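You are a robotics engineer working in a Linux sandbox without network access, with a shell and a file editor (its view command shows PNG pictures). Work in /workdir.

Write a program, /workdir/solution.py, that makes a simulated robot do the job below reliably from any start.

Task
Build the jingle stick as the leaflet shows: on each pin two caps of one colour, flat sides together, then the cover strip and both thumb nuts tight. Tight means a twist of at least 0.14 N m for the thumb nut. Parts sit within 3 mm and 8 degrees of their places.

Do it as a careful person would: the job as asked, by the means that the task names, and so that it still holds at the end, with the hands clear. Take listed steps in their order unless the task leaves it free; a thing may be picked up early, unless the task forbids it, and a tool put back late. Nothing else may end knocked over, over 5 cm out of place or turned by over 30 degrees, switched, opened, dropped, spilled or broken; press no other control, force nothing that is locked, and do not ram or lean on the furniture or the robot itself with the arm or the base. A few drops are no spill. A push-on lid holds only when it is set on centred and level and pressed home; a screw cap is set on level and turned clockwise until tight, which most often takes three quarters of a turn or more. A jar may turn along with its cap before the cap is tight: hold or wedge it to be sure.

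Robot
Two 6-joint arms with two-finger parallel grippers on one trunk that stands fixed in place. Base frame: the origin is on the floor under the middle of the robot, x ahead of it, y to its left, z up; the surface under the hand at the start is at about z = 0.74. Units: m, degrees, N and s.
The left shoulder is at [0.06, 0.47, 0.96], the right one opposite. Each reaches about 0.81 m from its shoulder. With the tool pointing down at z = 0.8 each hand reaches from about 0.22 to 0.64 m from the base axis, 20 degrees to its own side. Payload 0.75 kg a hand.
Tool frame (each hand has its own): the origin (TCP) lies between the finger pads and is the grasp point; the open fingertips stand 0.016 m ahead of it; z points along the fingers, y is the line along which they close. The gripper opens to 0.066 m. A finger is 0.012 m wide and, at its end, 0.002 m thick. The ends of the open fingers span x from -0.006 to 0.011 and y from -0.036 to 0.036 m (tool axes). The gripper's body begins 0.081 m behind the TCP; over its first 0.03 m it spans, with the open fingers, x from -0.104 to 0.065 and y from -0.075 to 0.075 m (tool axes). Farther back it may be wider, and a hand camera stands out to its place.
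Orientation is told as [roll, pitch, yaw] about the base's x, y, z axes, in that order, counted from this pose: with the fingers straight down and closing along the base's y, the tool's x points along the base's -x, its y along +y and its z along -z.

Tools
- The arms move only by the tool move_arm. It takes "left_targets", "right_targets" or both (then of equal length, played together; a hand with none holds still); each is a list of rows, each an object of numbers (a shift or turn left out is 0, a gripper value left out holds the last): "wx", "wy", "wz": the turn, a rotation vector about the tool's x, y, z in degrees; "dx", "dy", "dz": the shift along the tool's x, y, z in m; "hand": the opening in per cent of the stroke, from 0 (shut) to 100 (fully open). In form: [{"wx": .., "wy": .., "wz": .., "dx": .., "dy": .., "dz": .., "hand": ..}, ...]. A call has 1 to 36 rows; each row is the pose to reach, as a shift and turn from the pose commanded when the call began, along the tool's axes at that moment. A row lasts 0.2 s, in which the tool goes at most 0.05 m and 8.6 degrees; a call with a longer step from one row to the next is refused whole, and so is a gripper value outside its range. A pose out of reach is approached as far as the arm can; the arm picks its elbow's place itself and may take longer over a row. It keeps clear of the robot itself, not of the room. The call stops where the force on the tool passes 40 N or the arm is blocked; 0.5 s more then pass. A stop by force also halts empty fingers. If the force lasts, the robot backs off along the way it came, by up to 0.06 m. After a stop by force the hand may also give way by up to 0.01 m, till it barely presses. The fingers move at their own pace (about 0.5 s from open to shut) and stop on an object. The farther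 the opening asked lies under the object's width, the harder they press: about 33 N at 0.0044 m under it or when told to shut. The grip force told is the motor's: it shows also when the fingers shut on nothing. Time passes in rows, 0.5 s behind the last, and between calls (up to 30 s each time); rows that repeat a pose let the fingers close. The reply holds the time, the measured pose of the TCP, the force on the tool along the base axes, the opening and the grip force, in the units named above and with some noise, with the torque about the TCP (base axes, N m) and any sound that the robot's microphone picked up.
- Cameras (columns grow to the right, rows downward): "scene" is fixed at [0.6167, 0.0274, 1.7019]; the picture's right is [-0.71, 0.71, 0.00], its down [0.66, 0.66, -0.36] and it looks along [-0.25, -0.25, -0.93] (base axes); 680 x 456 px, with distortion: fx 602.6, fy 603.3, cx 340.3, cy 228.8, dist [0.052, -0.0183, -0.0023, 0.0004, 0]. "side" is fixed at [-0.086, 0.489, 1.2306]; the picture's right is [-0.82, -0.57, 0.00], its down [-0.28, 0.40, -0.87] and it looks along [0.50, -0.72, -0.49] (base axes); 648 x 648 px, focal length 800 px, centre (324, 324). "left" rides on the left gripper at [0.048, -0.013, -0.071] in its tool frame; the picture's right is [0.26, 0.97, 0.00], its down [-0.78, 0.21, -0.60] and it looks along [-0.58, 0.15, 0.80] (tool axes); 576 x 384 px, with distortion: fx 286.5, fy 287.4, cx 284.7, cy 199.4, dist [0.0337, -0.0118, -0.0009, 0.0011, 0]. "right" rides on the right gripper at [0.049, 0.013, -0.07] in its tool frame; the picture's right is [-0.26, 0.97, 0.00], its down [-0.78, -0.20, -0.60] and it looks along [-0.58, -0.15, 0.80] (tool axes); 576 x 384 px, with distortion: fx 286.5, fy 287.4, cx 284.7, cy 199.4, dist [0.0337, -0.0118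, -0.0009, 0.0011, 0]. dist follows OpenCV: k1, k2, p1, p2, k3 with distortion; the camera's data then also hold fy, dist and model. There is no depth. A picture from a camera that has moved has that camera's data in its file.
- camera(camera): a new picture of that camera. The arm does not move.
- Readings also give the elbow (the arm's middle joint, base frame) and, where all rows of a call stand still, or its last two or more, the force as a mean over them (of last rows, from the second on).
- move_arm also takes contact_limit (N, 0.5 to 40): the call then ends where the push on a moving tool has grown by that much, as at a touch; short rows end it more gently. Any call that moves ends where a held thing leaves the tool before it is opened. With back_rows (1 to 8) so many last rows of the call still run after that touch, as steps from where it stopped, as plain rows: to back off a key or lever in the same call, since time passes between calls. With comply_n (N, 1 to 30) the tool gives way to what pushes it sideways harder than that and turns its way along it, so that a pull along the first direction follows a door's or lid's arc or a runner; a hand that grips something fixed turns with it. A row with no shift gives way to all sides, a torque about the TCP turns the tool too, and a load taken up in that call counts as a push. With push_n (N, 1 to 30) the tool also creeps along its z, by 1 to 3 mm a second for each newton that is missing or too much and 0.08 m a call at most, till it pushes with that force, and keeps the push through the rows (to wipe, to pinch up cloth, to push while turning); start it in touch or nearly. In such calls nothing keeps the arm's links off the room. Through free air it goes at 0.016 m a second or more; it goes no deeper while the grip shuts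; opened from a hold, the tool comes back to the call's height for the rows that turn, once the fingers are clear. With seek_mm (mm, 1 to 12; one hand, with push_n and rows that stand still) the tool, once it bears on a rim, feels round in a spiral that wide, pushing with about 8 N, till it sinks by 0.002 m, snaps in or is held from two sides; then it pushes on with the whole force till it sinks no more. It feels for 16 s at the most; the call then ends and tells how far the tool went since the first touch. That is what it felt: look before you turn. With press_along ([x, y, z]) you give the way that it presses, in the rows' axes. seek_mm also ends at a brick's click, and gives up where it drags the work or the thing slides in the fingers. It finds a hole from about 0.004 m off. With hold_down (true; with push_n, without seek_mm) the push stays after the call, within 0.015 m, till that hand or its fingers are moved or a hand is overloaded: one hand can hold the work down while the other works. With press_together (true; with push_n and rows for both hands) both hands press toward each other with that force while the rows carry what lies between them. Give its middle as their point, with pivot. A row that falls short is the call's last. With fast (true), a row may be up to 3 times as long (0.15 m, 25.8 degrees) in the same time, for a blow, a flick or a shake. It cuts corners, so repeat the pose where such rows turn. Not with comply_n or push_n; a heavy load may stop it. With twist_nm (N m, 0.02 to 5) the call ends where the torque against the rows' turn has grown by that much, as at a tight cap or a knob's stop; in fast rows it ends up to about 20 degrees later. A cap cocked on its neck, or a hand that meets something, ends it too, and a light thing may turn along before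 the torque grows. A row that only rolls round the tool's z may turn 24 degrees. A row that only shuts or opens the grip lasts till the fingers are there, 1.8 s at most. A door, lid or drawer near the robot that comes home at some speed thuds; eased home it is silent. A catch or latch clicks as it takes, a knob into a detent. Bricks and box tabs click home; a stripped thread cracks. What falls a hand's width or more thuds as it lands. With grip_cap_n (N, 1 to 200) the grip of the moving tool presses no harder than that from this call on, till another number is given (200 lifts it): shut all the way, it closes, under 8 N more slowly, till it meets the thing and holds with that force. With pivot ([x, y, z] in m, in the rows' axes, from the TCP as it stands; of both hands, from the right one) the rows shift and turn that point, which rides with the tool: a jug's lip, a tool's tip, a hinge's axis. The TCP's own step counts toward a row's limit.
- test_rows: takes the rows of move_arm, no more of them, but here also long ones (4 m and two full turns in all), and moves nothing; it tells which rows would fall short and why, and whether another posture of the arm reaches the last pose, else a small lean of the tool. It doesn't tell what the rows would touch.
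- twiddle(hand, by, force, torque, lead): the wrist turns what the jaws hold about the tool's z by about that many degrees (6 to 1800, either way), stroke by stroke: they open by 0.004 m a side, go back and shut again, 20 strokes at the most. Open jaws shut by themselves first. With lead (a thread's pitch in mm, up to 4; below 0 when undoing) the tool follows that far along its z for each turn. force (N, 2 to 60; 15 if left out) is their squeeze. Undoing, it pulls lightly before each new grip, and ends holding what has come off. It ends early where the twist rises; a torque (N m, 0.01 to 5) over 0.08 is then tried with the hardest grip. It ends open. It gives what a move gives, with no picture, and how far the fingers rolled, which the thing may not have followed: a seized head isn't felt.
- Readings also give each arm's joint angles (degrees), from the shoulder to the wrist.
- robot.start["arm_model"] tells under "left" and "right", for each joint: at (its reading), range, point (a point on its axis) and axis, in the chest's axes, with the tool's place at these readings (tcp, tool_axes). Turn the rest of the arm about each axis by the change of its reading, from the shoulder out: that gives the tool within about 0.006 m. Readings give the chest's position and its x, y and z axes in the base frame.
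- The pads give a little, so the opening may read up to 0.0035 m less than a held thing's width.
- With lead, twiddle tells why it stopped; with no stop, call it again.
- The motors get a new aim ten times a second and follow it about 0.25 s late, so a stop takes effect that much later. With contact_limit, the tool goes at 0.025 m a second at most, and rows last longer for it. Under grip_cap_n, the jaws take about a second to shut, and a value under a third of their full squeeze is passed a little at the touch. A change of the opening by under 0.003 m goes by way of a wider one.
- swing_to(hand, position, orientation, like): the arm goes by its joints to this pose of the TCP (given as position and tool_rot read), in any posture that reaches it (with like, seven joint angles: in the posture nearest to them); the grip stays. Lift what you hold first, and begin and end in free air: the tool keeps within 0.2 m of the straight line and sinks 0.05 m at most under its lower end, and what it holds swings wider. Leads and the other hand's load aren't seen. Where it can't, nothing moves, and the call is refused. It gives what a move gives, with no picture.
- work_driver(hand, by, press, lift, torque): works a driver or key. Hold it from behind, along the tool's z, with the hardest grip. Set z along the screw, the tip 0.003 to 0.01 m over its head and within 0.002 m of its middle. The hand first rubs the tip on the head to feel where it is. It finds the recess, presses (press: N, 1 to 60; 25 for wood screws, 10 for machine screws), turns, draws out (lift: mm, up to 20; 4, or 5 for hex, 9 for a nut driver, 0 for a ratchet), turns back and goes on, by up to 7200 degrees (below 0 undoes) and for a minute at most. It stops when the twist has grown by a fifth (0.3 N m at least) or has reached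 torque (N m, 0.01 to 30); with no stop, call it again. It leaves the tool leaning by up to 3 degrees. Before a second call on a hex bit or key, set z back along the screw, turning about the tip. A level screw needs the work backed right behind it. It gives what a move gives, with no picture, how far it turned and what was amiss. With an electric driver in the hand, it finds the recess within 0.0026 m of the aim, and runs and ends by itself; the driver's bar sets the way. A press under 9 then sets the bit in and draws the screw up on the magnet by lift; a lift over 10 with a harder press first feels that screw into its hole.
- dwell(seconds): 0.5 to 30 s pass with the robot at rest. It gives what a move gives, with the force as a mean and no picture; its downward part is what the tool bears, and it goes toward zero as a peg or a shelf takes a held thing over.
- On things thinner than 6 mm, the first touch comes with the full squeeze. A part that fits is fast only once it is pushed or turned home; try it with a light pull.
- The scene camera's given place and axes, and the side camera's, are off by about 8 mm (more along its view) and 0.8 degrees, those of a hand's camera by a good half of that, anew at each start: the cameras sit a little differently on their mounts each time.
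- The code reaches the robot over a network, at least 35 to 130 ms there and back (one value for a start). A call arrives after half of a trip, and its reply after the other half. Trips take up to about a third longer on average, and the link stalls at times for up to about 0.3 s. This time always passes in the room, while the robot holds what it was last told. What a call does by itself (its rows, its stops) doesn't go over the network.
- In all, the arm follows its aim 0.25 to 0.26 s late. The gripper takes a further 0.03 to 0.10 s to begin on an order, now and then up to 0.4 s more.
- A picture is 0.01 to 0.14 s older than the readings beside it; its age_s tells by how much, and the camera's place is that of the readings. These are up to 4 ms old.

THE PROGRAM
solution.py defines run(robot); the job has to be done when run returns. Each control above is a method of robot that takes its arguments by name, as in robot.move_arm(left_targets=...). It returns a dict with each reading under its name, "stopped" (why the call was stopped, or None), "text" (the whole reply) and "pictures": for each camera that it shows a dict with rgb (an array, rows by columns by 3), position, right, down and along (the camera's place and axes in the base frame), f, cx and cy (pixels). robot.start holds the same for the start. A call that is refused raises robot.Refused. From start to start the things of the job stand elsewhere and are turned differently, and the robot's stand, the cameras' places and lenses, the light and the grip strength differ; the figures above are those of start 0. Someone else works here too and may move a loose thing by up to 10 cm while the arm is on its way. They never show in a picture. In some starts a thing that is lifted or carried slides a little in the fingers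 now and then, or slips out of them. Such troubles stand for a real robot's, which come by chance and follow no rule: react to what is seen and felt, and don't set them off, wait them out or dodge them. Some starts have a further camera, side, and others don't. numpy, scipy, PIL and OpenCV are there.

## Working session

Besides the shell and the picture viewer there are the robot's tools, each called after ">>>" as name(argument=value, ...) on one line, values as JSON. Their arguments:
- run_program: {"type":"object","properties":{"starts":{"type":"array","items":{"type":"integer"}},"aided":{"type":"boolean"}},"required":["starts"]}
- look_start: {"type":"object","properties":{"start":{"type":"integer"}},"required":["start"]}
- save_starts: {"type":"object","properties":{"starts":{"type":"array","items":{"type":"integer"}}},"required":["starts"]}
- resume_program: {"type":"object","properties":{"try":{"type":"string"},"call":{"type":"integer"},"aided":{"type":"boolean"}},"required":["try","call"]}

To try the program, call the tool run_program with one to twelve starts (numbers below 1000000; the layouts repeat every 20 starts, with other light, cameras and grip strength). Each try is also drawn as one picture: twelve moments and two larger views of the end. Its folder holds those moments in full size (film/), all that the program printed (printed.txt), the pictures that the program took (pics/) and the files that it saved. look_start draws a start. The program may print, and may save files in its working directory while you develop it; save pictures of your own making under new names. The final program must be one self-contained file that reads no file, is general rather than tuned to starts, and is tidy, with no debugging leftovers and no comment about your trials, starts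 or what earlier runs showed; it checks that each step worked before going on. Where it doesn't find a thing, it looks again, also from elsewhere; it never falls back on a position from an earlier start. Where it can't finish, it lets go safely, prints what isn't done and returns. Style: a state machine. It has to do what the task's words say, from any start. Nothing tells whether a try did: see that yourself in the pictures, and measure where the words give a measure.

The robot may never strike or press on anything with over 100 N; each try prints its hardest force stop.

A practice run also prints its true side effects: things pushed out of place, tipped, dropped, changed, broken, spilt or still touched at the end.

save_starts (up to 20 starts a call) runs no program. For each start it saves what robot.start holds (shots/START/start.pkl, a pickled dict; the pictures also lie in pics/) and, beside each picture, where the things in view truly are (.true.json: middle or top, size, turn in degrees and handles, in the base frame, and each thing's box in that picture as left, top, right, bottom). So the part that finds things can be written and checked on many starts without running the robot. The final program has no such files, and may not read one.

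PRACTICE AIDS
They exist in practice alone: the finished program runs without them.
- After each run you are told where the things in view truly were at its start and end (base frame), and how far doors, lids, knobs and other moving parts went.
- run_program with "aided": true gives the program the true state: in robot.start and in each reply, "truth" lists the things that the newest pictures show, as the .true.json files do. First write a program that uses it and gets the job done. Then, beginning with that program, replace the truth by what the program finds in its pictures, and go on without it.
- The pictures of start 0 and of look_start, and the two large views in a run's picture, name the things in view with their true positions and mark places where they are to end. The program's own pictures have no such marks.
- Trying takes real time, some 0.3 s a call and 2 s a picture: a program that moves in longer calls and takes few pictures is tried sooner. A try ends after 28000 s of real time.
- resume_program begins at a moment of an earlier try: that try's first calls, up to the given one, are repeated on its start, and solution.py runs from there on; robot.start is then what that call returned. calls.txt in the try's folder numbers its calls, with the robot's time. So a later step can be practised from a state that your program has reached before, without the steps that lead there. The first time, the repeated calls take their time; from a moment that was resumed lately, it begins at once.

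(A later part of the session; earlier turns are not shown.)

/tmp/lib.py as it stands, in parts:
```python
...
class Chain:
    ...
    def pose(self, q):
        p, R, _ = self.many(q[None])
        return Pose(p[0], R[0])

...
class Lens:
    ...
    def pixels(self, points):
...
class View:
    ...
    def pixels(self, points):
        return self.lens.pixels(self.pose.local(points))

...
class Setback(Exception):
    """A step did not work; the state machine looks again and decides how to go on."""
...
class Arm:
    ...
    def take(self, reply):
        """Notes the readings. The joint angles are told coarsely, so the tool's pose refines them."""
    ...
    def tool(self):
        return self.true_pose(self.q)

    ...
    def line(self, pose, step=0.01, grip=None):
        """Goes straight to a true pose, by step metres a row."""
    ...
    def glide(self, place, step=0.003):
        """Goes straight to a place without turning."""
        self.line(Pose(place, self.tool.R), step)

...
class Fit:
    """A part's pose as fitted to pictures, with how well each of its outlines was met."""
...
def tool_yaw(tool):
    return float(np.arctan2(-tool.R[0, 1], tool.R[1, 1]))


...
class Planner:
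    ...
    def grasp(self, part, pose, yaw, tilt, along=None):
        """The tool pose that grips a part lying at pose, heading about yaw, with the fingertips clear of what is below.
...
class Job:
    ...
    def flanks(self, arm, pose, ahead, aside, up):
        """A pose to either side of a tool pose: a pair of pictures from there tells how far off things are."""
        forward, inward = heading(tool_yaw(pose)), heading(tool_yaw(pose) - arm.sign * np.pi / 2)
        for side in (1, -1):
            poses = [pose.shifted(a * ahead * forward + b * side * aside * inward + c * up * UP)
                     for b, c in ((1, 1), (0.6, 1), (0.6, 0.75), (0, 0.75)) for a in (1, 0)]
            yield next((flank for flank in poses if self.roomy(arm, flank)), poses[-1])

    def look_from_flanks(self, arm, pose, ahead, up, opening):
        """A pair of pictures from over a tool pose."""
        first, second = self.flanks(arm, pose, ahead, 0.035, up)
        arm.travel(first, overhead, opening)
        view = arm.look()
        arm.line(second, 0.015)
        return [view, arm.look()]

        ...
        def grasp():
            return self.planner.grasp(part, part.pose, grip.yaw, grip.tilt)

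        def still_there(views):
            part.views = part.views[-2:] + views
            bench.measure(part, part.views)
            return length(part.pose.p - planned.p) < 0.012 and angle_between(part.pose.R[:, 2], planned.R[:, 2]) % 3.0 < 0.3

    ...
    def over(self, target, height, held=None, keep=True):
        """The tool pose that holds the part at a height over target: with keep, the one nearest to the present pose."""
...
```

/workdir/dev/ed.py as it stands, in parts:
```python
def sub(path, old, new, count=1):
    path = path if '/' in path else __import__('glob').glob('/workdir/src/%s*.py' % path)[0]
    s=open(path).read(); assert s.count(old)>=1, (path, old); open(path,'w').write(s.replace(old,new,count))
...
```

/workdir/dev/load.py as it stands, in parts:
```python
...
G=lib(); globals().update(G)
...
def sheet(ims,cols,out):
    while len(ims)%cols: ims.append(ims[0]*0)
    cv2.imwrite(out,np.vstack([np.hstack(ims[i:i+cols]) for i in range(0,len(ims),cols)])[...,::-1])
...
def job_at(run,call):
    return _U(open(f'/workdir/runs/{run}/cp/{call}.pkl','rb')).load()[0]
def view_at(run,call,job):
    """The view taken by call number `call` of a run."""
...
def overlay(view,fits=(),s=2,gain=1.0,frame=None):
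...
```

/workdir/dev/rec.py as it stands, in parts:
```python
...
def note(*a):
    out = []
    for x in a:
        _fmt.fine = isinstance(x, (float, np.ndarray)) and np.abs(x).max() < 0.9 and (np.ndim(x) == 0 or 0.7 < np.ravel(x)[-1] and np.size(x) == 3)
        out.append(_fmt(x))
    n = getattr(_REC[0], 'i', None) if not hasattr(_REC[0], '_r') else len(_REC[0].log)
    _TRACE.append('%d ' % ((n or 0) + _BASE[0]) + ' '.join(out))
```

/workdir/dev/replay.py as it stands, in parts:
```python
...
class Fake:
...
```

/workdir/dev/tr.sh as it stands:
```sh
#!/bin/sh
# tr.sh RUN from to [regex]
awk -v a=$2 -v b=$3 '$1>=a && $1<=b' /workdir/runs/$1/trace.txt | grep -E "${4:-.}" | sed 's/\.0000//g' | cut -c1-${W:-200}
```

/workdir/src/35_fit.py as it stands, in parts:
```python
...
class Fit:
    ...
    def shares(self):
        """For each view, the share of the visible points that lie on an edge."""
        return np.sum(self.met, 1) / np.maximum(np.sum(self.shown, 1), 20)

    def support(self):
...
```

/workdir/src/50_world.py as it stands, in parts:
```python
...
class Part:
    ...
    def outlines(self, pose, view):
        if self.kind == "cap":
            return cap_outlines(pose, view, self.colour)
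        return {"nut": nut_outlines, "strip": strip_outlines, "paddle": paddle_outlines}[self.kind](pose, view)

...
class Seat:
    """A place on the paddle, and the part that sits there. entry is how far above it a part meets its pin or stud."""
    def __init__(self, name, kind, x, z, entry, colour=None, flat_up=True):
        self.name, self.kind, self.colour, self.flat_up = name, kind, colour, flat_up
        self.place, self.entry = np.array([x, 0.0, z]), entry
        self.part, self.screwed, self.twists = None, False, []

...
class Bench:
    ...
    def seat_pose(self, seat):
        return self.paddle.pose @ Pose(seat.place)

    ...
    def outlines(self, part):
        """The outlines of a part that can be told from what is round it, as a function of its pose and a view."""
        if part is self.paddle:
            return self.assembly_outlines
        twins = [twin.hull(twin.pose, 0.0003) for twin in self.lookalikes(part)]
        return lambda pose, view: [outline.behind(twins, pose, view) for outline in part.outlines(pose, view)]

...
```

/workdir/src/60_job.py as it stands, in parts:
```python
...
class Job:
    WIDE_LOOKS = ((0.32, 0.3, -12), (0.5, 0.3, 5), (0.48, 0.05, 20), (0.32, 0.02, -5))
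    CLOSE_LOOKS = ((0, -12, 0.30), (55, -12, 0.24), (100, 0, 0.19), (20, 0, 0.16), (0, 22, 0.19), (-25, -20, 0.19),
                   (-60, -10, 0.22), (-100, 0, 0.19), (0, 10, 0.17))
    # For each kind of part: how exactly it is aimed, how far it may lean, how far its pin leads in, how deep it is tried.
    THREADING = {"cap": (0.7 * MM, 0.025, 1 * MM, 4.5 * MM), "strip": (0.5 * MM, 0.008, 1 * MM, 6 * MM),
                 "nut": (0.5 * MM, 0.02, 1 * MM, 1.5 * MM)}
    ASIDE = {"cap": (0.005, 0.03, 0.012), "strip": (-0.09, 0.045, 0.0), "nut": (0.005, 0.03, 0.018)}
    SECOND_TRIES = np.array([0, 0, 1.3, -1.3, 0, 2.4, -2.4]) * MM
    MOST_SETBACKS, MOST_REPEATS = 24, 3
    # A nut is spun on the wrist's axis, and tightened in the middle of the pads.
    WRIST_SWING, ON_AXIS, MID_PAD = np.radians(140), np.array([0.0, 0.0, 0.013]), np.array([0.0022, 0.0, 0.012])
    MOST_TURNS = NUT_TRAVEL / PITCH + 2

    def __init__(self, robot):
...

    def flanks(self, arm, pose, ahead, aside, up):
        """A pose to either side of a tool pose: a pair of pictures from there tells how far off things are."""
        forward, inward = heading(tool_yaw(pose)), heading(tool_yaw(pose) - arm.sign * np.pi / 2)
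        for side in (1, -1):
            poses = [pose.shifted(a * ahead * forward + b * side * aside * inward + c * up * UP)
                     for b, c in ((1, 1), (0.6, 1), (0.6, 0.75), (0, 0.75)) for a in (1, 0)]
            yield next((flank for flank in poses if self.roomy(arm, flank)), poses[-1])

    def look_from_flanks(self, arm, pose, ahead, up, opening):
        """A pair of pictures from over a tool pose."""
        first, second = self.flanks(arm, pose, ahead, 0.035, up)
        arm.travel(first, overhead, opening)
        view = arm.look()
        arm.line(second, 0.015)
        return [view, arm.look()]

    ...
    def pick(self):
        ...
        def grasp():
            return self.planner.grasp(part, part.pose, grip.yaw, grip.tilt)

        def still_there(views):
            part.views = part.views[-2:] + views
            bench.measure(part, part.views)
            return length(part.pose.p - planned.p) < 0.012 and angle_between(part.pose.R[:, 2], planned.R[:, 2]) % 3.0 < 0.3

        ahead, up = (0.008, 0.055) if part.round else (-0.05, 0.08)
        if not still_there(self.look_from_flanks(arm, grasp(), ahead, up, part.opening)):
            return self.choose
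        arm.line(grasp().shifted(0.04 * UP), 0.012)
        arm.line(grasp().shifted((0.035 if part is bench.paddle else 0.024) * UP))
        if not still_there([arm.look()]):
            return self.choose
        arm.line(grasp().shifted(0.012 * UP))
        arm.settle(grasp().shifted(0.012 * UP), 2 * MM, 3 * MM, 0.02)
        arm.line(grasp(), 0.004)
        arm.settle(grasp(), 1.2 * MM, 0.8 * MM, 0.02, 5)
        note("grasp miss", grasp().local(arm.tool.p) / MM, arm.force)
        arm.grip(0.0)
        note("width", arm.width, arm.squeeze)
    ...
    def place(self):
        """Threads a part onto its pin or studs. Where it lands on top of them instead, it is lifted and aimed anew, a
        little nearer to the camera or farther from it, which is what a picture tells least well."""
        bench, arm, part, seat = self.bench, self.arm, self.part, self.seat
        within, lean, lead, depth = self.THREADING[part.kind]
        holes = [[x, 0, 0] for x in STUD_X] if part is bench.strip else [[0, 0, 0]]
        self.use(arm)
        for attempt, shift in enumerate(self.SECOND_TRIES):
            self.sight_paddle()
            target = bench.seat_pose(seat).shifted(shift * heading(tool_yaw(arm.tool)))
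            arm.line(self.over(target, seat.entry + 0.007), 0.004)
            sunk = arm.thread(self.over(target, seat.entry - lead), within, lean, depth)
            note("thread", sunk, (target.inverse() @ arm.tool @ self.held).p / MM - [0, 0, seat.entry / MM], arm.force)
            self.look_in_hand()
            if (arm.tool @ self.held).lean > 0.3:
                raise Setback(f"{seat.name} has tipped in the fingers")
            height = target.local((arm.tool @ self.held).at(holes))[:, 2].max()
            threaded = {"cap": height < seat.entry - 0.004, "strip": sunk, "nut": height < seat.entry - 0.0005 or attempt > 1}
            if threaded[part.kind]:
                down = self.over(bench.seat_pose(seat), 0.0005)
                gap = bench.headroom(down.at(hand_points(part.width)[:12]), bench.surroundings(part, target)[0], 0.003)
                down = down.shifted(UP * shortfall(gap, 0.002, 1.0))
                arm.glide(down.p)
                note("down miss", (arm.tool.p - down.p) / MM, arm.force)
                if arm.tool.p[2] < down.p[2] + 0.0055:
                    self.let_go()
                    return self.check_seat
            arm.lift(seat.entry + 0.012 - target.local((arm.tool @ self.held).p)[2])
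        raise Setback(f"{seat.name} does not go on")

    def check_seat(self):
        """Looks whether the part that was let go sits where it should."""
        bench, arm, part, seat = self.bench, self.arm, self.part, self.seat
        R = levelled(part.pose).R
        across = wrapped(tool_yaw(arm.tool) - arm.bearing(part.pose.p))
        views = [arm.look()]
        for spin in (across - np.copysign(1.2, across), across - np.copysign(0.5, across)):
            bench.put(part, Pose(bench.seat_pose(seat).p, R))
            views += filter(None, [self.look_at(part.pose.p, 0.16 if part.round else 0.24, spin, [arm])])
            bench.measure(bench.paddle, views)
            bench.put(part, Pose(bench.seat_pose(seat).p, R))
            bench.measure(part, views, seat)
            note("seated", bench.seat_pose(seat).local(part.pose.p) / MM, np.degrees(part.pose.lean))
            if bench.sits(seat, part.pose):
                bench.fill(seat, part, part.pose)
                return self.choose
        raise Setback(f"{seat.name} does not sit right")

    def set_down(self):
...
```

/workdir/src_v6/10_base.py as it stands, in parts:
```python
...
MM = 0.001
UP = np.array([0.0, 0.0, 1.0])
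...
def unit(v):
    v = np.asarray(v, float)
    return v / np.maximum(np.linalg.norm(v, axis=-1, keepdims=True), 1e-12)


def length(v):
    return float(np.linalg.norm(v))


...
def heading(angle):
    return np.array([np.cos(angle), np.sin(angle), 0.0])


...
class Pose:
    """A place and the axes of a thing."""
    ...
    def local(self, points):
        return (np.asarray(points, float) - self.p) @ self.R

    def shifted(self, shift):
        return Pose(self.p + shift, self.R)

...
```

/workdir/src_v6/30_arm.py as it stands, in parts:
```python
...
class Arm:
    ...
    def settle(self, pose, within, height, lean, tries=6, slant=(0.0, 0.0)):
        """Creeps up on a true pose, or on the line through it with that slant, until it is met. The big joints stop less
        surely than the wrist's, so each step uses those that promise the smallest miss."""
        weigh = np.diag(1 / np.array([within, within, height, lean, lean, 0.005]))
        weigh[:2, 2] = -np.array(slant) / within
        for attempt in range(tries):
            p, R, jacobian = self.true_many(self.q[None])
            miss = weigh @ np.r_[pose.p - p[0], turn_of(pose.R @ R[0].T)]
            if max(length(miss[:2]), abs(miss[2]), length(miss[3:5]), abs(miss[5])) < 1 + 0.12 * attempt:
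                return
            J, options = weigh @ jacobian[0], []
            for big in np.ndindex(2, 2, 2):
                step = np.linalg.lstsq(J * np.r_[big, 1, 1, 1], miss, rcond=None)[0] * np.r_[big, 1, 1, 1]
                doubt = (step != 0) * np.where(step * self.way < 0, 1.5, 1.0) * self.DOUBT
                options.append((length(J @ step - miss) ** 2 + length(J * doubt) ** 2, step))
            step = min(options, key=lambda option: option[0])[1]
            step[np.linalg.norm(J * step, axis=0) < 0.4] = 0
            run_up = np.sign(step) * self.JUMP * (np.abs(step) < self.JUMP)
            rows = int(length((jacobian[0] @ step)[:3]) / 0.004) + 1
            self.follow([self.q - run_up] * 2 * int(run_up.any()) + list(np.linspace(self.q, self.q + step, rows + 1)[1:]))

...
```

View /workdir/v/a.png

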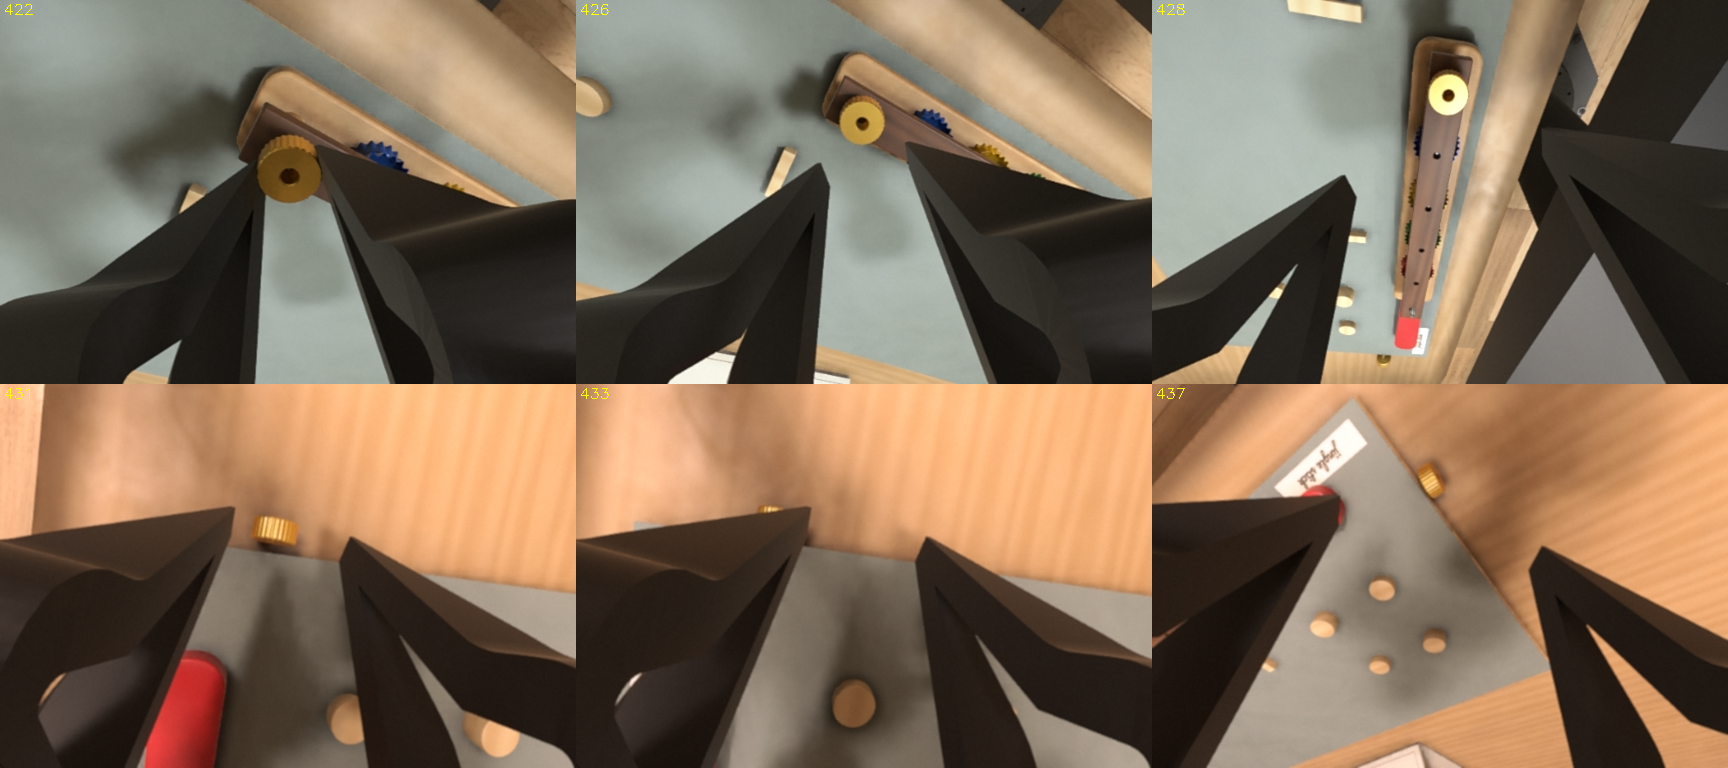

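```bash
cd /workdir; grep -n "SETBACK" runs/033_start48/trace.txt runs/033_start53/trace.txt | cut -c1-100; dev/tr.sh 033_start48 0 60 "found nut";  dev/tr.sh 033_start48 405 600 "==|measure|found|SETB|grip |grasp|width|thread|down|seated|in hand" | grep -v "== choose\|== fetch" | cut -c1-150
```

```text
runs/033_start48/trace.txt:300:415 SETBACK stopped in row 5 (left hand): the force on the tool passe
runs/033_start48/trace.txt:357:484 SETBACK the thumb nut at the handle does not sit right
runs/033_start48/trace.txt:405:538 SETBACK the thumb nut at the handle does not sit right
runs/033_start53/trace.txt:254:335 SETBACK the nut is not where it was
55 found nut [0.3145 -0.1653 0.7536] [0.00 -0.00 1] -0 0.98
55 found nut [0.3180 0.2914 0.7486] [0.0096 0.5624 0.8268] -16.2 0.98
405 measure nut [0.3182 0.2915 0.7493] moved [0.25 0.10 0.64] 0 lean 35.2 [41 16] [42 16] [0.05 0.05]
408 measure nut [0.3184 0.2916 0.7492] moved [0.12 0.09 -0.02] 0 lean 34.6 [42 15] [42 16] [0.05 0.05]
415 STOPPED move_arm stopped in row 5 (left hand): the force on the tool passed its limit at 40 N (the readings are from after the stop); the commande
415 SETBACK stopped in row 5 (left hand): the force on the tool passed its limit at 40 N (the readings are from after the stop); the commanded pose is
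415 == recover nut the thumb nut at the head
417 == pick nut the thumb nut at the head
417 grip left -88.8 0 2.35 None
421 measure nut [0.3184 0.2917 0.7495] moved [-0.02 0.08 0.29] 0 lean 34.7 [42 16] [42 16] [0.04 0.04]
424 measure nut [0.3184 0.2917 0.7493] moved [0.07 0.02 -0.28] 0 lean 34.1 [42 16] [42 16] [0.05 0.05]
427 grasp miss [0.06 -0.23 0.22] [-0.70 1.20 -0.90]
428 width 0.0196 32.9
430 in hand [2.26 -0.01 13.1] slid [-0.03 -0.01 -0.06] [-0.74 -0.67 -0.13] [25 15] [31 16] 0.0196 33.4
430 == place nut the thumb nut at the head
432 in hand [2.32 0.10 13.1] slid [0.06 0.11 -0.07] [-0.42 2.09 -0.07] [27 16] [31 16] 0.0196 33.2
434 in hand [2.37 0.12 13.0] slid [0.06 0.02 -0.04] [-0.44 0.70 -0.07] [27 16] [31 16] 0.0196 32.9
434 measure paddle [0.4325 -0.0432 0.7493] moved [0.32 -0.34 -1.67] -0.0553 lean 0.1089 [37 0 0 0 0 0 0 19 12 0 0 0 14 0] [37 0 0 0 0 0 0 21 12 0 0 0 
436 in hand [2.39 0.16 13.0] slid [0.02 0.04 -0.04] [-0.29 -0.10 -0.05] [27 16] [31 16] 0.0196 33.4
441 thread True [-0.26 -1.00 -3.35] [1.90 -1.70 0.30]
442 in hand [2.14 0.17 12.9] slid [-0.25 0.00 -0.08] [-0.36 0.61 -0.06] [25 16] [29 16] 0.0193 32.7
443 down miss [0.43 -0.04 -1.29] [3 -2.90 0.40]
445 == check_seat nut the thumb nut at the head
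448 measure paddle [0.4332 -0.0433 0.7514] moved [0.65 -0.11 2.11] -0.1751 lean 0.1643 [56 0 0 0 0 0 0 25 12 0 0 0 0 0] [62 0 0 0 0 0 0 27 12 0 0 0 0 
448 measure nut [0.4193 0.0638 0.7961] moved [0.05 0.04 -2.11] 0 lean 0.3192 [39 15] [42 16] [0.05 0.06]
448 seated [-0.03 0.05 -2.11] 0
448 == pick nut the thumb nut at the handle
449 grip right 45 0 0.0028 None
453 measure nut [0.3148 -0.1652 0.7530] moved [0.38 0.07 -0.67] 0 lean 0.2737 [31 16] [33 16] [0.05 0.05]
456 measure nut [0.3149 -0.1651 0.7530] moved [0.03 0.07 0.01] 0 lean 0.7301 [42 16] [42 16] [0.05 0.04]
459 grasp miss [-0.19 -0.09 -0.40] [1.50 0 -1.30]
460 width 0.0191 32.9
462 in hand [2.38 -0.08 13.7] slid [-0.33 -0.08 -0.08] [-0.54 -1.34 -0.00] [26 16] [30 16] 0.0191 33
462 == place nut the thumb nut at the handle
464 in hand [2.42 -0.24 13.6] slid [0.05 -0.17 -0.09] [-1.07 -0.49 -0.01] [24 12] [29 16] 0.0191 33.6
466 in hand [2.08 -0.24 13.7] slid [-0.34 0.01 0.03] [-0.34 -1.46 -0.00] [18 13] [31 16] 0.0191 32.7
466 measure paddle [0.4330 -0.0435 0.7508] moved [-0.12 -0.16 -0.61] -0.1401 lean 0.2324 [28 22 8 0 0 0 0 9 0 0 0 12 0 11] [32 22 8 0 0 0 0 29 0 0 0 1
468 in hand [2.21 0.28 13.7] slid [0.12 0.52 0.02] [1.53 0.81 0.03] [24 8] [29 16] 0.0191 33.4
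475 thread True [2.33 -1.41 -2.18] [-4 -2.10 -0.40]
476 in hand [2.30 0.04 13.6] slid [0.09 -0.24 -0.03] [-0.06 0.48 0.00] [24 14] [30 16] 0.0191 33.2
477 down miss [0.10 -1.50 0.27] [-2.60 -1.90 0.90]
479 == check_seat nut the thumb nut at the handle
482 measure paddle [0.4336 -0.0432 0.7493] moved [0.52 0.33 -1.47] -0.0538 lean 0.2860 [136 4 8 0 0 0 0 51 12 12 12 12 42 0] [137 4 8 0 0 0 0 78 12 12
482 measure nut [0.4436 -0.1548 0.7965] moved [-3.51 -4.48 0.35] 0 lean 37.7 [42 15] [42 16] [0.06 0.06]
482 seated [4.01 -4.04 0.35] 37.7
484 measure paddle [0.4335 -0.0431 0.7494] moved [-0.05 0.05 0.05] 0.0026 lean 0.2916 [94 11 8 0 0 0 0 64 12 12 12 12 38 0] [105 11 8 0 0 0 0 80 12 12
484 measure nut [0.4436 -0.1548 0.7966] moved [-3.43 -4.57 0.46] 0 lean 37.7 [42 14] [42 16] [0.05 0.05]
484 seated [4.11 -3.98 0.46] 37.7
484 SETBACK the thumb nut at the handle does not sit right
484 == recover nut the thumb nut at the handle
484 == search paddle None
486 found paddle [0.4328 -0.0433 0.7498] [0.00 -0.00 1.00] -82.9 0.95
486 == pick nut None
486 grip right 52.4 8 1.47 [0.3180 -0.1940 0.7538]
490 measure nut [0.4436 -0.1549 0.7964] moved [0.04 -0.03 -0.23] 0 lean 37.1 [24 10] [24 11] [0.08 0.05]
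493 measure nut [0.4437 -0.1549 0.7962] moved [0.01 -0.04 -0.14] 0 lean 37.0 [42 13] [42 16] [0.07 0.04]
495 grasp miss [-0.8062 -0.5749 0.7013] [4.30 2.40 -0.80]
496 width 0.0193 33.1
498 in hand [2.82 -0.08 10.9] slid [-0.40 -0.08 -0.12] [-0.20 -0.42 -0.03] [27 10] [29 16] 0.0193 32.8
498 == set_down nut None
500 in hand [2.81 -0.06 10.8] slid [-0.01 0.02 -0.10] [0.02 -0.25 0.00] [27 15] [29 16] 0.0193 32.7
506 == search nut None
508 found nut [0.3201 -0.1923 0.7504] [-0.00 -0.00 1] 0 0.98
508 == pick nut the thumb nut at the handle
508 grip right 45 0 0.0009 None
512 measure nut [0.3191 -0.1929 0.7536] moved [-1.02 -0.61 3.26] 0 lean 1.14 [39 16] [42 16] [0.05 0.05]
515 measure nut [0.3191 -0.1929 0.7533] moved [0.01 -0.04 -0.30] 0 lean 1.17 [42 15] [42 16] [0.05 0.04]
517 grasp miss [-0.95 -0.48 0.62] [1.90 1.10 -2.30]
518 width 0.0193 32.9
520 in hand [2.81 -0.02 12.8] slid [0.18 -0.02 -0.06] [-0.14 -0.93 0.00] [28 16] [29 16] 0.0193 32.7
520 == place nut the thumb nut at the handle
522 in hand [2.75 -0.22 12.7] slid [-0.07 -0.20 -0.08] [-1.42 -0.00 -0.01] [26 11] [30 16] 0.0193 33.2
524 in hand [3.74 0.26 12.9] slid [0.99 0.48 0.15] [-0.20 0.87 -0.01] [17 14] [29 16] 0.0191 33.2
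524 measure paddle [0.4330 -0.0434 0.7521] moved [0.22 -0.10 2.34] 0.2048 lean 0.3718 [22 22 8 0 0 0 0 4 0 0 0 12 0 14] [26 22 8 0 0 0 0 27 0 0 0 12 0
526 in hand [2.59 0.08 15.1] slid [-1.15 -0.18 2.19] [0.71 -0.38 0.11] [27 13] [29 16] 0.0191 33.5
529 thread True [0.89 -0.91 -3.07] [-2.60 -3.50 -0.80]
530 in hand [2.77 0.20 15.1] slid [0.17 0.12 0.02] [0.24 -1.23 0.00] [25 12] [29 16] 0.0191 33.3
531 down miss [-1.64 -0.22 -0.55] [-2.80 -2.80 -1.10]
533 == check_seat nut the thumb nut at the handle
536 measure paddle [0.4335 -0.0432 0.7496] moved [0.45 0.17 -2.50] -0.0870 lean 0.3542 [135 4 8 0 0 0 0 54 12 12 12 12 42 0] [137 4 8 0 0 0 0 79 12 12
536 measure nut [0.4430 -0.1541 0.7968] moved [-3.94 -3.69 0.38] 0 lean 38.2 [42 15] [42 16] [0.05 0.06]
536 seated [3.17 -4.37 0.38] 38.2
538 measure paddle [0.4333 -0.0431 0.7494] moved [-0.14 0.14 -0.19] 0.0112 lean 0.3252 [95 11 8 0 0 0 0 63 12 12 12 12 35 0] [104 11 8 0 0 0 0 79 12 1
538 measure nut [0.4430 -0.1540 0.7968] moved [-3.85 -3.81 0.58] 0 lean 38.0 [42 15] [42 16] [0.05 0.05]
538 seated [3.30 -4.29 0.58] 38.0
538 SETBACK the thumb nut at the handle does not sit right
538 == recover nut the thumb nut at the handle
538 == search paddle None
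540 found paddle [0.4326 -0.0429 0.7496] [0.00 -0.00 1.00] -82.9 0.95
540 == pick nut None
540 grip right 37.6 22 1.94 [0.3580 -0.0740 0.7538]
544 measure nut [0.4418 -0.1536 0.7986] moved [-1.26 0.44 1.79] 0 lean 36.8 [12 0] [13 0] [0.28 0.07]
547 measure nut [0.4432 -0.1538 0.7959] moved [1.46 -0.18 -2.66] 0 lean 36.3 [42 15] [42 16] [0.10 0.05]
551 grasp miss [-0.26 0.63 0.12] [-0.90 0 -0.60]
552 width 0.0198 32.8
554 in hand [2.07 -0.16 11.7] slid [0.04 -0.16 -0.21] [0.56 -2.52 0.04] [27 15] [31 16] 0.0198 33
554 == set_down nut None
556 in hand [1.95 -0.18 11.5] slid [-0.11 -0.02 -0.21] [0.62 -1.71 0.05] [27 16] [31 16] 0.0198 32.9
562 == search nut None
564 found nut [0.3615 -0.0739 0.7503] [0.00 0.00 1] -0 1
564 == pick nut the thumb nut at the handle
564 grip right 60.0 0 0.0054 None
568 measure nut [0.3605 -0.0747 0.7531] moved [-0.95 -0.77 2.80] 0 lean 1.46 [42 16] [42 16] [0.05 0.05]
571 measure nut [0.3606 -0.0747 0.7532] moved [0.04 -0.03 0.13] 0 lean 1.50 [42 16] [42 16] [0.04 0.04]
578 grasp miss [-0.36 0.04 1.18] [0.10 0.50 -1.30]
579 width 0.0196 32.9
581 in hand [2.52 0.01 12.2] slid [-0.44 0.01 -0.03] [0.34 0.99 -0.00] [29 9] [31 16] 0.0196 32.8
581 == place nut the thumb nut at the handle
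583 in hand [2.53 -0.07 12.1] slid [0.00 -0.08 -0.05] [-1.83 -0.59 0.01] [29 12] [31 16] 0.0196 33.1
585 in hand [2.51 -0.00 12.1] slid [-0.02 0.07 -0.02] [-0.42 -0.42 0.00] [18 12] [31 16] 0.0196 33.2
585 measure paddle [0.4328 -0.0432 0.7510] moved [0.12 -0.33 1.44] 0.1933 lean 0.3224 [27 22 8 0 0 0 0 11 0 0 0 12 0 10] [31 22 8 0 0 0 0 29 0 0 0 12 
587 in hand [2.52 0.02 12.1] slid [0.01 0.02 -0.03] [-0.43 1.16 -0.00] [28 13] [30 16] 0.0196 32.9
590 thread True [-0.38 0.07 -2.75] [1.90 0.90 -0.10]
591 in hand [2.38 0.19 12.1] slid [-0.14 0.17 0.03] [1.14 -1.61 0.00] [24 14] [29 16] 0.0196 33
592 down miss [-0.32 0.46 0.51] [-1.70 -0.70 -0.50]
594 == check_seat nut the thumb nut at the handle
597 measure paddle [0.4328 -0.0438 0.7501] moved [0.01 -0.51 -0.94] 0.1052 lean 0.3598 [135 3 8 0 0 0 0 51 12 12 12 12 42 0] [137 3 8 0 0 0 0 79 12 12
597 measure nut [0.4466 -0.1505 0.7964] moved [-0.12 0.34 -0.43] 0 lean 2.23 [40 16] [42 16] [0.06 0.06]
597 seated [-0.35 -0.07 -0.43] 0
597 == hold_paddle nut the thumb nut at the head
599 measure paddle [0.4328 -0.0445 0.7497] moved [0.05 -0.76 -0.34] -0.0124 lean 0.1611 [114 0 0 0 0 0 0 55 11 12 12 12 42 34] [114 0 0 0 0 0 0 74 12 
```

```bash
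cd /workdir; cat > /tmp/t12.py <<'EOF'
import sys,os,re; sys.path.insert(0,'/workdir/dev')
from load import *
G['note']=lambda *a:None
np.set_printoptions(precision=1,suppress=True,linewidth=200)
run='033_start48'; ims=[]
for c0,cs in ((462,(464,466,468,476)),(520,(522,524,526,530)),(581,(583,585,587,591))):
    job=job_at(run,c0); b=job.bench
    for c in cs:
        v=view_at(run,c,job); F=Fit(b.outlines(job.part),job.held,[v],(0.0012, 0.0006, 0.00025, 0.02, 0.03, 0.01),0.004,[v.tool])
        im=overlay(v,[F],s=3,frame=v.tool); u=v.pixels((v.tool@job.held).p)*3; ims.append(im[int(u[1])-330:int(u[1])+130,int(u[0])-220:int(u[0])+220])
        print(c,F.pose.p*1e3,F.met,F.shown)
sheet(ims,4,'/workdir/v/a.png')
log=Fake('/workdir/runs/'+run).log; job=job_at(run,max(int(x[:-4]) for x in os.listdir(f'/workdir/runs/{run}/cp') if int(x[:-4])<405)); arm=job.arms[0]
for c in range(408,417):
    n,k,r=log[c-1]
    if n=='move_arm': arm.take(r); print(c,len(k['left_targets']),arm.tool.p*1e3,np.degrees(arm.q),arm.force,arm.width)
EOF
python /tmp/t12.py; dev/tr.sh 033_start48 399 403 "grip "
```

```text
464 [ 2.4 -0.2 13.6] [array([24., 12.])] [array([29., 16.])]
466 [ 2.  -0.3 13.7] [array([18., 13.])] [array([31., 16.])]
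468 [ 2.1  0.2 13.7] [array([26.,  7.])] [array([28., 16.])]
476 [ 2.3  0.  13.7] [array([25., 14.])] [array([30., 16.])]
522 [ 2.7 -0.2 12.7] [array([26., 11.])] [array([30., 16.])]
524 [ 3.8  0.2 12.9] [array([17., 14.])] [array([29., 16.])]
526 [ 3.6  0.3 13. ] [array([24., 12.])] [array([28., 16.])]
530 [ 3.8  0.5 13. ] [array([23., 13.])] [array([28., 16.])]
583 [ 2.5 -0.1 12.1] [array([29., 12.])] [array([31., 16.])]
585 [ 2.5 -0.1 12.1] [array([18., 13.])] [array([31., 16.])]
587 [ 2.5 -0.  12.1] [array([30., 14.])] [array([31., 16.])]
591 [ 2.3  0.1 12.2] [array([27., 14.])] [array([31., 16.])]
409 4 [318.8 288.4 773.3] [ 36.3  19.  127.9  -3.   31.4 -54.9] [-0.5  0.7 -0.1] 0.038
410 6 [318.6 288.2 764.5] [ 36.2  20.5 128.1  -2.7  29.5 -55.4] [-2.3  2.8  8.4] 0.0384
411 5 [317.4 288.2 764.2] [ 36.4  20.5 128.1  -2.8  29.7 -55.1] [-3.9  2.5 16.4] 0.0389
412 3 [317.6 288.1 764.3] [ 36.6  20.5 128.1  -3.5  29.7 -54.5] [-7.5  3.7 21.9] 0.0391
413 5 [317.8 288.1 764.2] [ 36.7  20.6 127.9  -3.8  29.9 -54. ] [-5.7  1.6 24.9] 0.0393
414 5 [317.9 288.  764.2] [ 36.8  20.6 127.8  -4.1  30.  -53.7] [-9.6  5.9 28.8] 0.0393
415 5 [319.3 287.8 764.7] [ 36.8  20.7 127.6  -4.4  30.1 -53.6] [ 0.5 -0.9 -1.2] 0.0407
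416 1 [319.5 288.2 764.8] [ 36.8  20.6 127.7  -4.6  30.1 -53.5] [ 0.  -0.7  0.6] 0.0524
401 grip left -91.0 0 2.46 None
```

View /workdir/v/a.png

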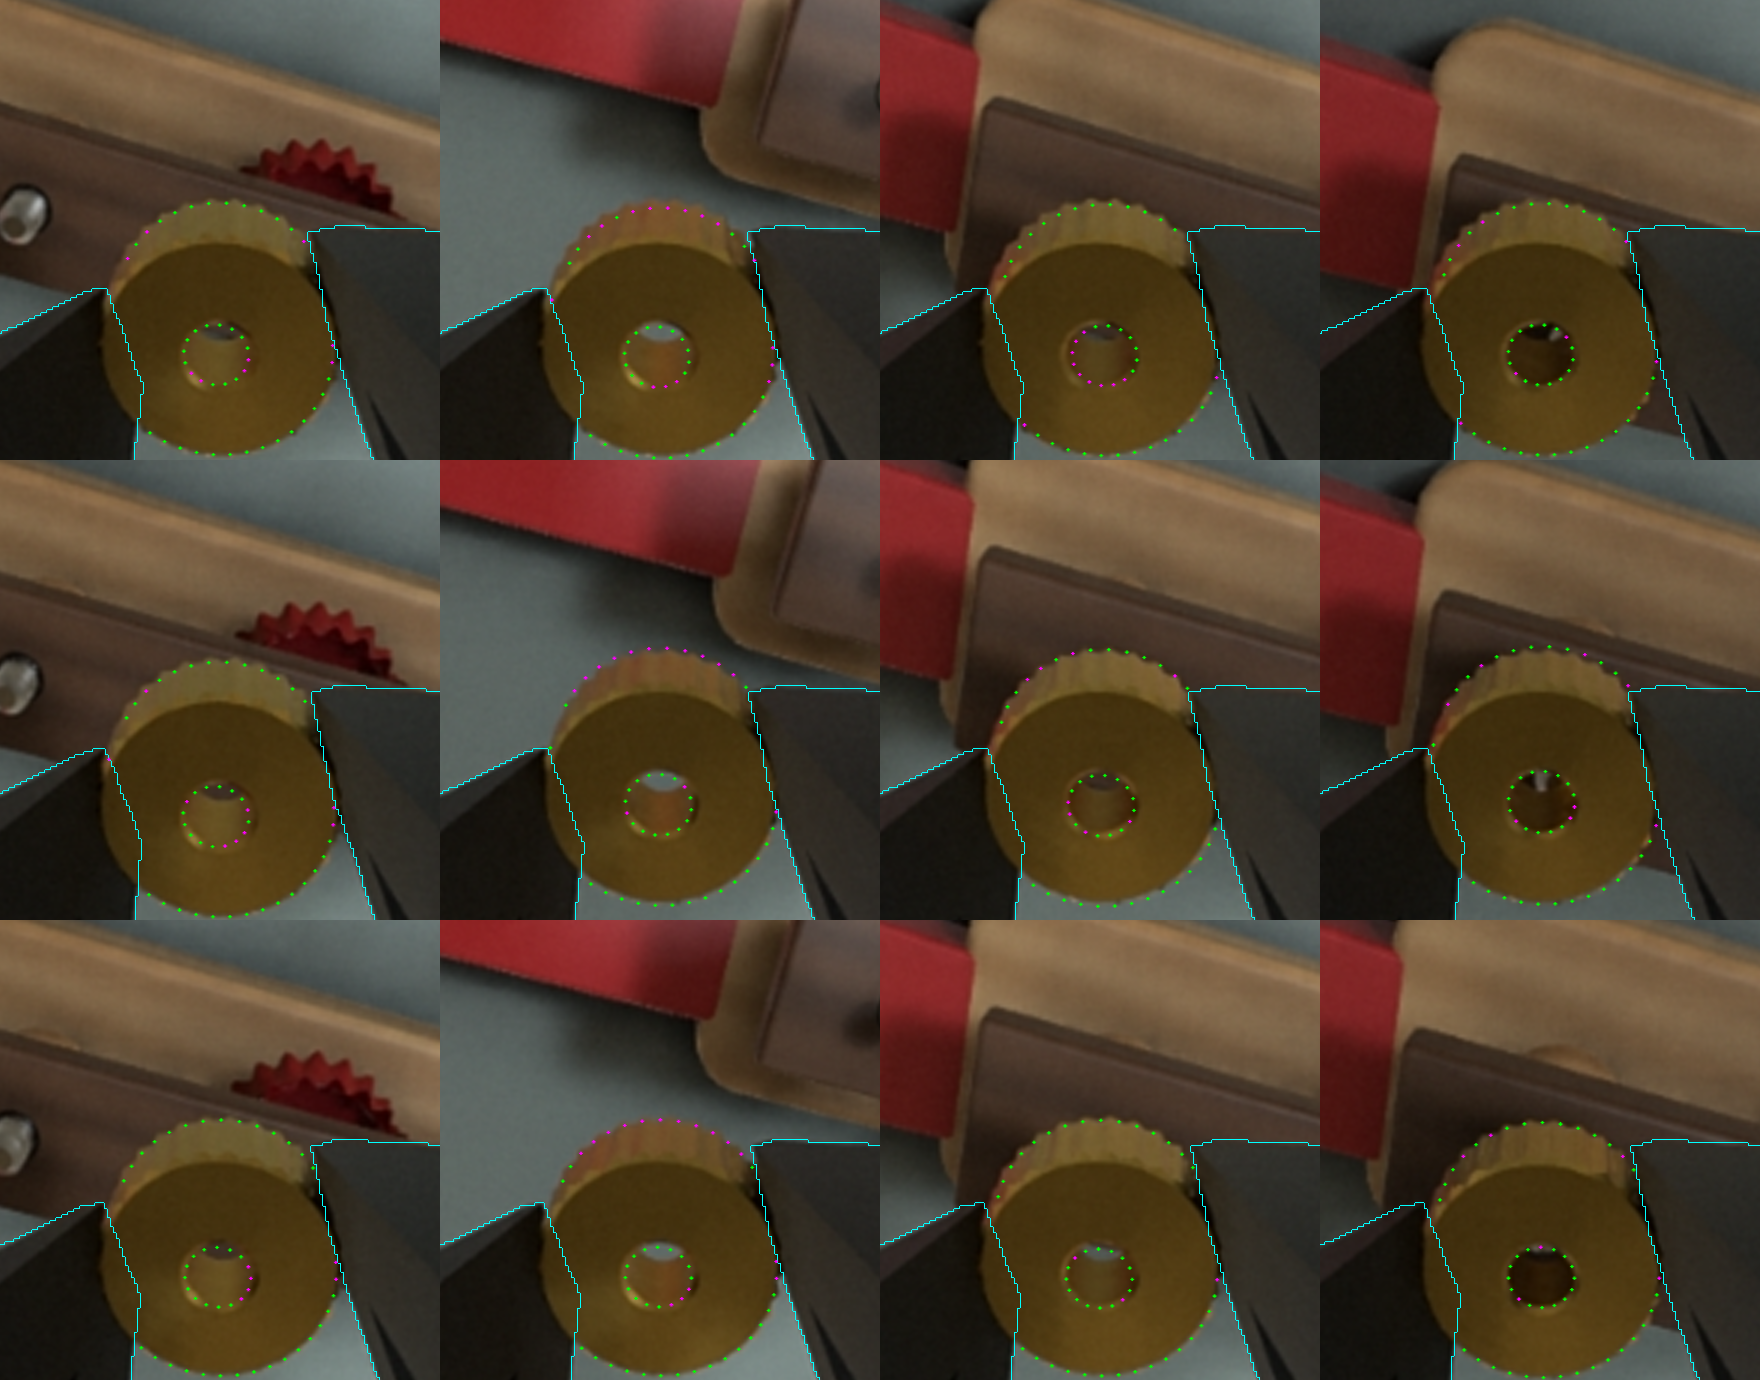

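```bash
cd /workdir; dev/tr.sh 033_start53 326 346 "==|measure|found|SETB|grip " | cut -c1-150; cat > /tmp/e4.py <<'EOF'
from ed import *
sub('60','''pose.shifted(a * ahead * forward + b * side * aside * inward + c * up * UP)''','''pose.shifted(a * ahead * forward + b * side * aside * inward - c * back * pose.R[:, 2])''')
sub('60','def flanks(self, arm, pose, ahead, aside, up):','def flanks(self, arm, pose, ahead, aside, back):')
sub('60','''    def look_from_flanks(self, arm, pose, ahead, up, opening):
        """A pair of pictures from over a tool pose."""
        first, second = self.flanks(arm, pose, ahead, 0.035, up)''','''    def look_from_flanks(self, arm, pose, ahead, back, opening):
        """A pair of pictures from behind a tool pose."""
        first, second = self.flanks(arm, pose, ahead, 0.035, back)''')
sub('60','''        ahead, up = (0.008, 0.055) if part.round else (-0.05, 0.08)
        if not still_there(self.look_from_flanks(arm, grasp(), ahead, up, part.opening)):
            return self.choose
        arm.line(grasp().shifted(0.04 * UP), 0.012)
        arm.line(grasp().shifted((0.035 if part is bench.paddle else 0.024) * UP))
''','''        ahead, back = (0.008, 0.055) if part.round else (-0.05, 0.08)
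        if not still_there(self.look_from_flanks(arm, grasp(), ahead, back, part.opening)):
            return self.choose
        arm.line(grasp().shifted(0.04 * UP), 0.012)
        arm.line(grasp().shifted((0.035 if part is bench.paddle else 0.024) * UP))
''')
sub('35','''        """For each view, the share of the visible points that lie on an edge."""
        return np.sum(self.met, 1) / np.maximum(np.sum(self.shown, 1), 20)
''','''        """For each view, the share of the visible points that lie on an edge; one that shows little finds no fault."""
        met, shown = np.sum(self.met, 1), np.sum(self.shown, 1)
        return 1 - (shown - met) / np.maximum(shown, 30)
''')
sub('30','''            if max(length(miss[:2]), abs(miss[2]), length(miss[3:5]), abs(miss[5])) < 1 + 0.12 * attempt:
                return
''','''            blocked = self.force[2] > 14 and miss[2] < 0
            if blocked or max(length(miss[:2]), abs(miss[2]), length(miss[3:5]), abs(miss[5])) < 1 + 0.12 * attempt:
                return
''')
sub('30','''until it is met. The big joints stop less
        surely than the wrist's, so each step uses those that promise the smallest miss."""''','''until it is met or the hand bears on
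        something. The big joints stop less surely than the wrist's, so each step uses those that promise the least miss."""''')
sub('60','"nut": (0.5 * MM, 0.02, 1 * MM, 1.5 * MM)','"nut": (0.5 * MM, 0.02, 1 * MM, 3 * MM)')
sub('60','''            target = bench.seat_pose(seat).shifted(shift * heading(tool_yaw(arm.tool)))
''','''            home = bench.seat_pose(seat) @ Pose(seat.allowance)
            target = home.shifted(shift * heading(tool_yaw(arm.tool)))
''')
sub('60','''                down = self.over(bench.seat_pose(seat), 0.0005)
''','''                down = self.over(home, 0.0005)
''')
sub('60','''                arm.glide(down.p)
                note("down miss"''','''                if arm.tool.p[2] > down.p[2]:
                    arm.glide(down.p)
                note("down miss"''')
sub('60','''        raise Setback(f"{seat.name} does not sit right")
''','''        fall = bench.seat_pose(seat).local(part.pose.p) * [1, 1, 0]
        seat.allowance = seat.allowance - (length(fall) > 0.002) * 0.8 * MM * unit(fall)
        raise Setback(f"{seat.name} does not sit right")
''')
sub('60','''        """Looks whether the part that was let go sits where it should."""''','''        """Looks whether the part that was let go sits where it should. If it slid off, the next aim allows for that."""''')
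sub('50','''        self.place, self.entry = np.array([x, 0.0, z]), entry
''','''        self.place, self.entry, self.allowance = np.array([x, 0.0, z]), entry, np.zeros(3)
''')
EOF
PYTHONPATH=dev python /tmp/e4.py; cat dev/build.sh; grep -n "def unit" -A4 src/10_base.py; cat > /tmp/x.py <<'EOF'
Seat.allowance = np.zeros(3)
EOF
dev/build.sh 033_start40 428 choose /tmp/x.py
```

```text
328 == check_seat strip the cover strip
331 measure paddle [0.3854 0.0190 0.7504] moved [-0.57 1.27 1.89] 0.2349 lean 0.2594 [70 46 0 0 0 0 0 15 0 15 14 15 0 0 0] [70 49 0 0 0 0 0 15 0 15 14
331 measure strip [0.3859 0.0183 0.7807] moved [0.48 -0.69 -0.27] -0.1392 lean 0.5354 [52 8 7 12 12 12 12] [81 12 12 12 12 12 12] [0.03 0.05]
331 == choose strip the cover strip
331 == fetch nut the thumb nut at the head
331 == pick nut the thumb nut at the head
331 grip left 45 0 1.33 None
335 measure nut [0.5680 0.3306 0.7463] moved [0 0 0] 0 lean 90.0 [0 0] [42 0] [6 6]
335 SETBACK the nut is not where it was
335 == recover nut the thumb nut at the head
337 == choose nut the thumb nut at the head
337 == search nut None
339 found nut [0.5853 0.2376 0.7489] [0.00 -0.00 1] 0 0.91
339 == choose nut None
339 == fetch nut the thumb nut at the head
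339 == pick nut the thumb nut at the head
340 grip right 45 0 0.0175 [0.2617 -0.0101 0.7538]
344 measure nut [0.3809 -0.2530 0.7535] moved [-0.0034 -0.4216 0.7364] 0 lean 1.77 [42 12] [42 16] [0.06 0.05]
#!/bin/sh
# usage: dev/build.sh [RUN CALL [STATE] [extra.py]] -> dev build with recorder (and resume)
cd /workdir
cat src/*.py $4 dev/rec.py > solution.py
[ -n "$1" ] && sed -i "s/^_RESUME = None/_RESUME = ('$1', $2, '$3')/" solution.py
python3 -m py_compile solution.py && echo built
18:def unit(v):
19-    v = np.asarray(v, float)
20-    return v / np.maximum(np.linalg.norm(v, axis=-1, keepdims=True), 1e-12)
21-
22-
built
```

>>> resume_program(try="033_start40", call=428)

```text
start 40: the program ran to its end; ended at 1421 s after 420 calls; force stops 0; side effects: none; picture: runs/034_start40/film.png
truly, at the start (base frame, m): jingle paddle middle [0.423, -0.179, 0.772], turned 97.0 degrees; blue jingle cap middle [0.349, 0.04, 0.76], turned 90.0 degrees; blue jingle cap middle [0.426, -0.475, 0.76], turned 90.0 degrees; yellow jingle cap middle [0.424, 0.11, 0.76], turned 90.0 degrees; yellow jingle cap middle [0.351, -0.35, 0.76], turned 90.0 degrees; green jingle cap middle [0.351, -0.415, 0.76], turned 90.0 degrees; green jingle cap middle [0.349, 0.11, 0.76], turned 90.0 degrees; red jingle cap middle [0.351, -0.48, 0.76], turned 90.0 degrees; red jingle cap middle [0.424, 0.04, 0.76], turned 90.0 degrees; cover strip middle [0.345, -0.145, 0.76], turned -90.0 degrees; thumb nut middle [0.301, 0.194, 0.75], turned 177.0 degrees; thumb nut middle [0.279, -0.475, 0.754], turned 6.0 degrees; jingle stick project board middle [0.39, -0.175, 0.751], turned -90.0 degrees; jingle stick leaflet middle [0.711, -0.247, 0.873], turned -86.0 degrees
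truly, at the end (base frame, m): jingle paddle middle [0.279, -0.046, 0.772], turned 90.0 degrees; blue jingle cap middle [0.279, -0.168, 0.766], turned 91.0 degrees; blue jingle cap middle [0.279, -0.169, 0.772], turned 149.0 degrees; yellow jingle cap middle [0.279, -0.124, 0.766], turned 34.0 degrees; yellow jingle cap middle [0.279, -0.124, 0.772], turned 120.0 degrees; green jingle cap middle [0.279, -0.082, 0.766], turned 135.0 degrees; green jingle cap middle [0.279, -0.082, 0.772], turned 61.0 degrees; red jingle cap middle [0.28, -0.037, 0.766], turned 150.0 degrees; red jingle cap middle [0.279, -0.037, 0.772], turned 76.0 degrees; cover strip middle [0.28, -0.103, 0.783], turned -90.0 degrees; thumb nut middle [0.279, 0.005, 0.792], turned 144.0 degrees; thumb nut middle [0.281, -0.211, 0.792], turned 39.0 degrees; teal t-shirt middle [0.61, -0.678, 0.776], its own corners (two of the hem, then the upper outer ends) [[0.605, -0.599, 0.745], [0.613, -0.671, 0.745], [0.511, -0.727, 0.745], [0.686, -0.623, 0.745]], the middle of its top edge [0.587, -0.762, 0.749], 20% lying open; shirt basket middle [0.6, -0.674, 0.765], turned -180.0 degrees; jingle stick project board middle [0.39, -0.175, 0.751], turned -90.0 degrees
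the thumb nut at the handle does not catch the thread
The jingle stick is built.
```

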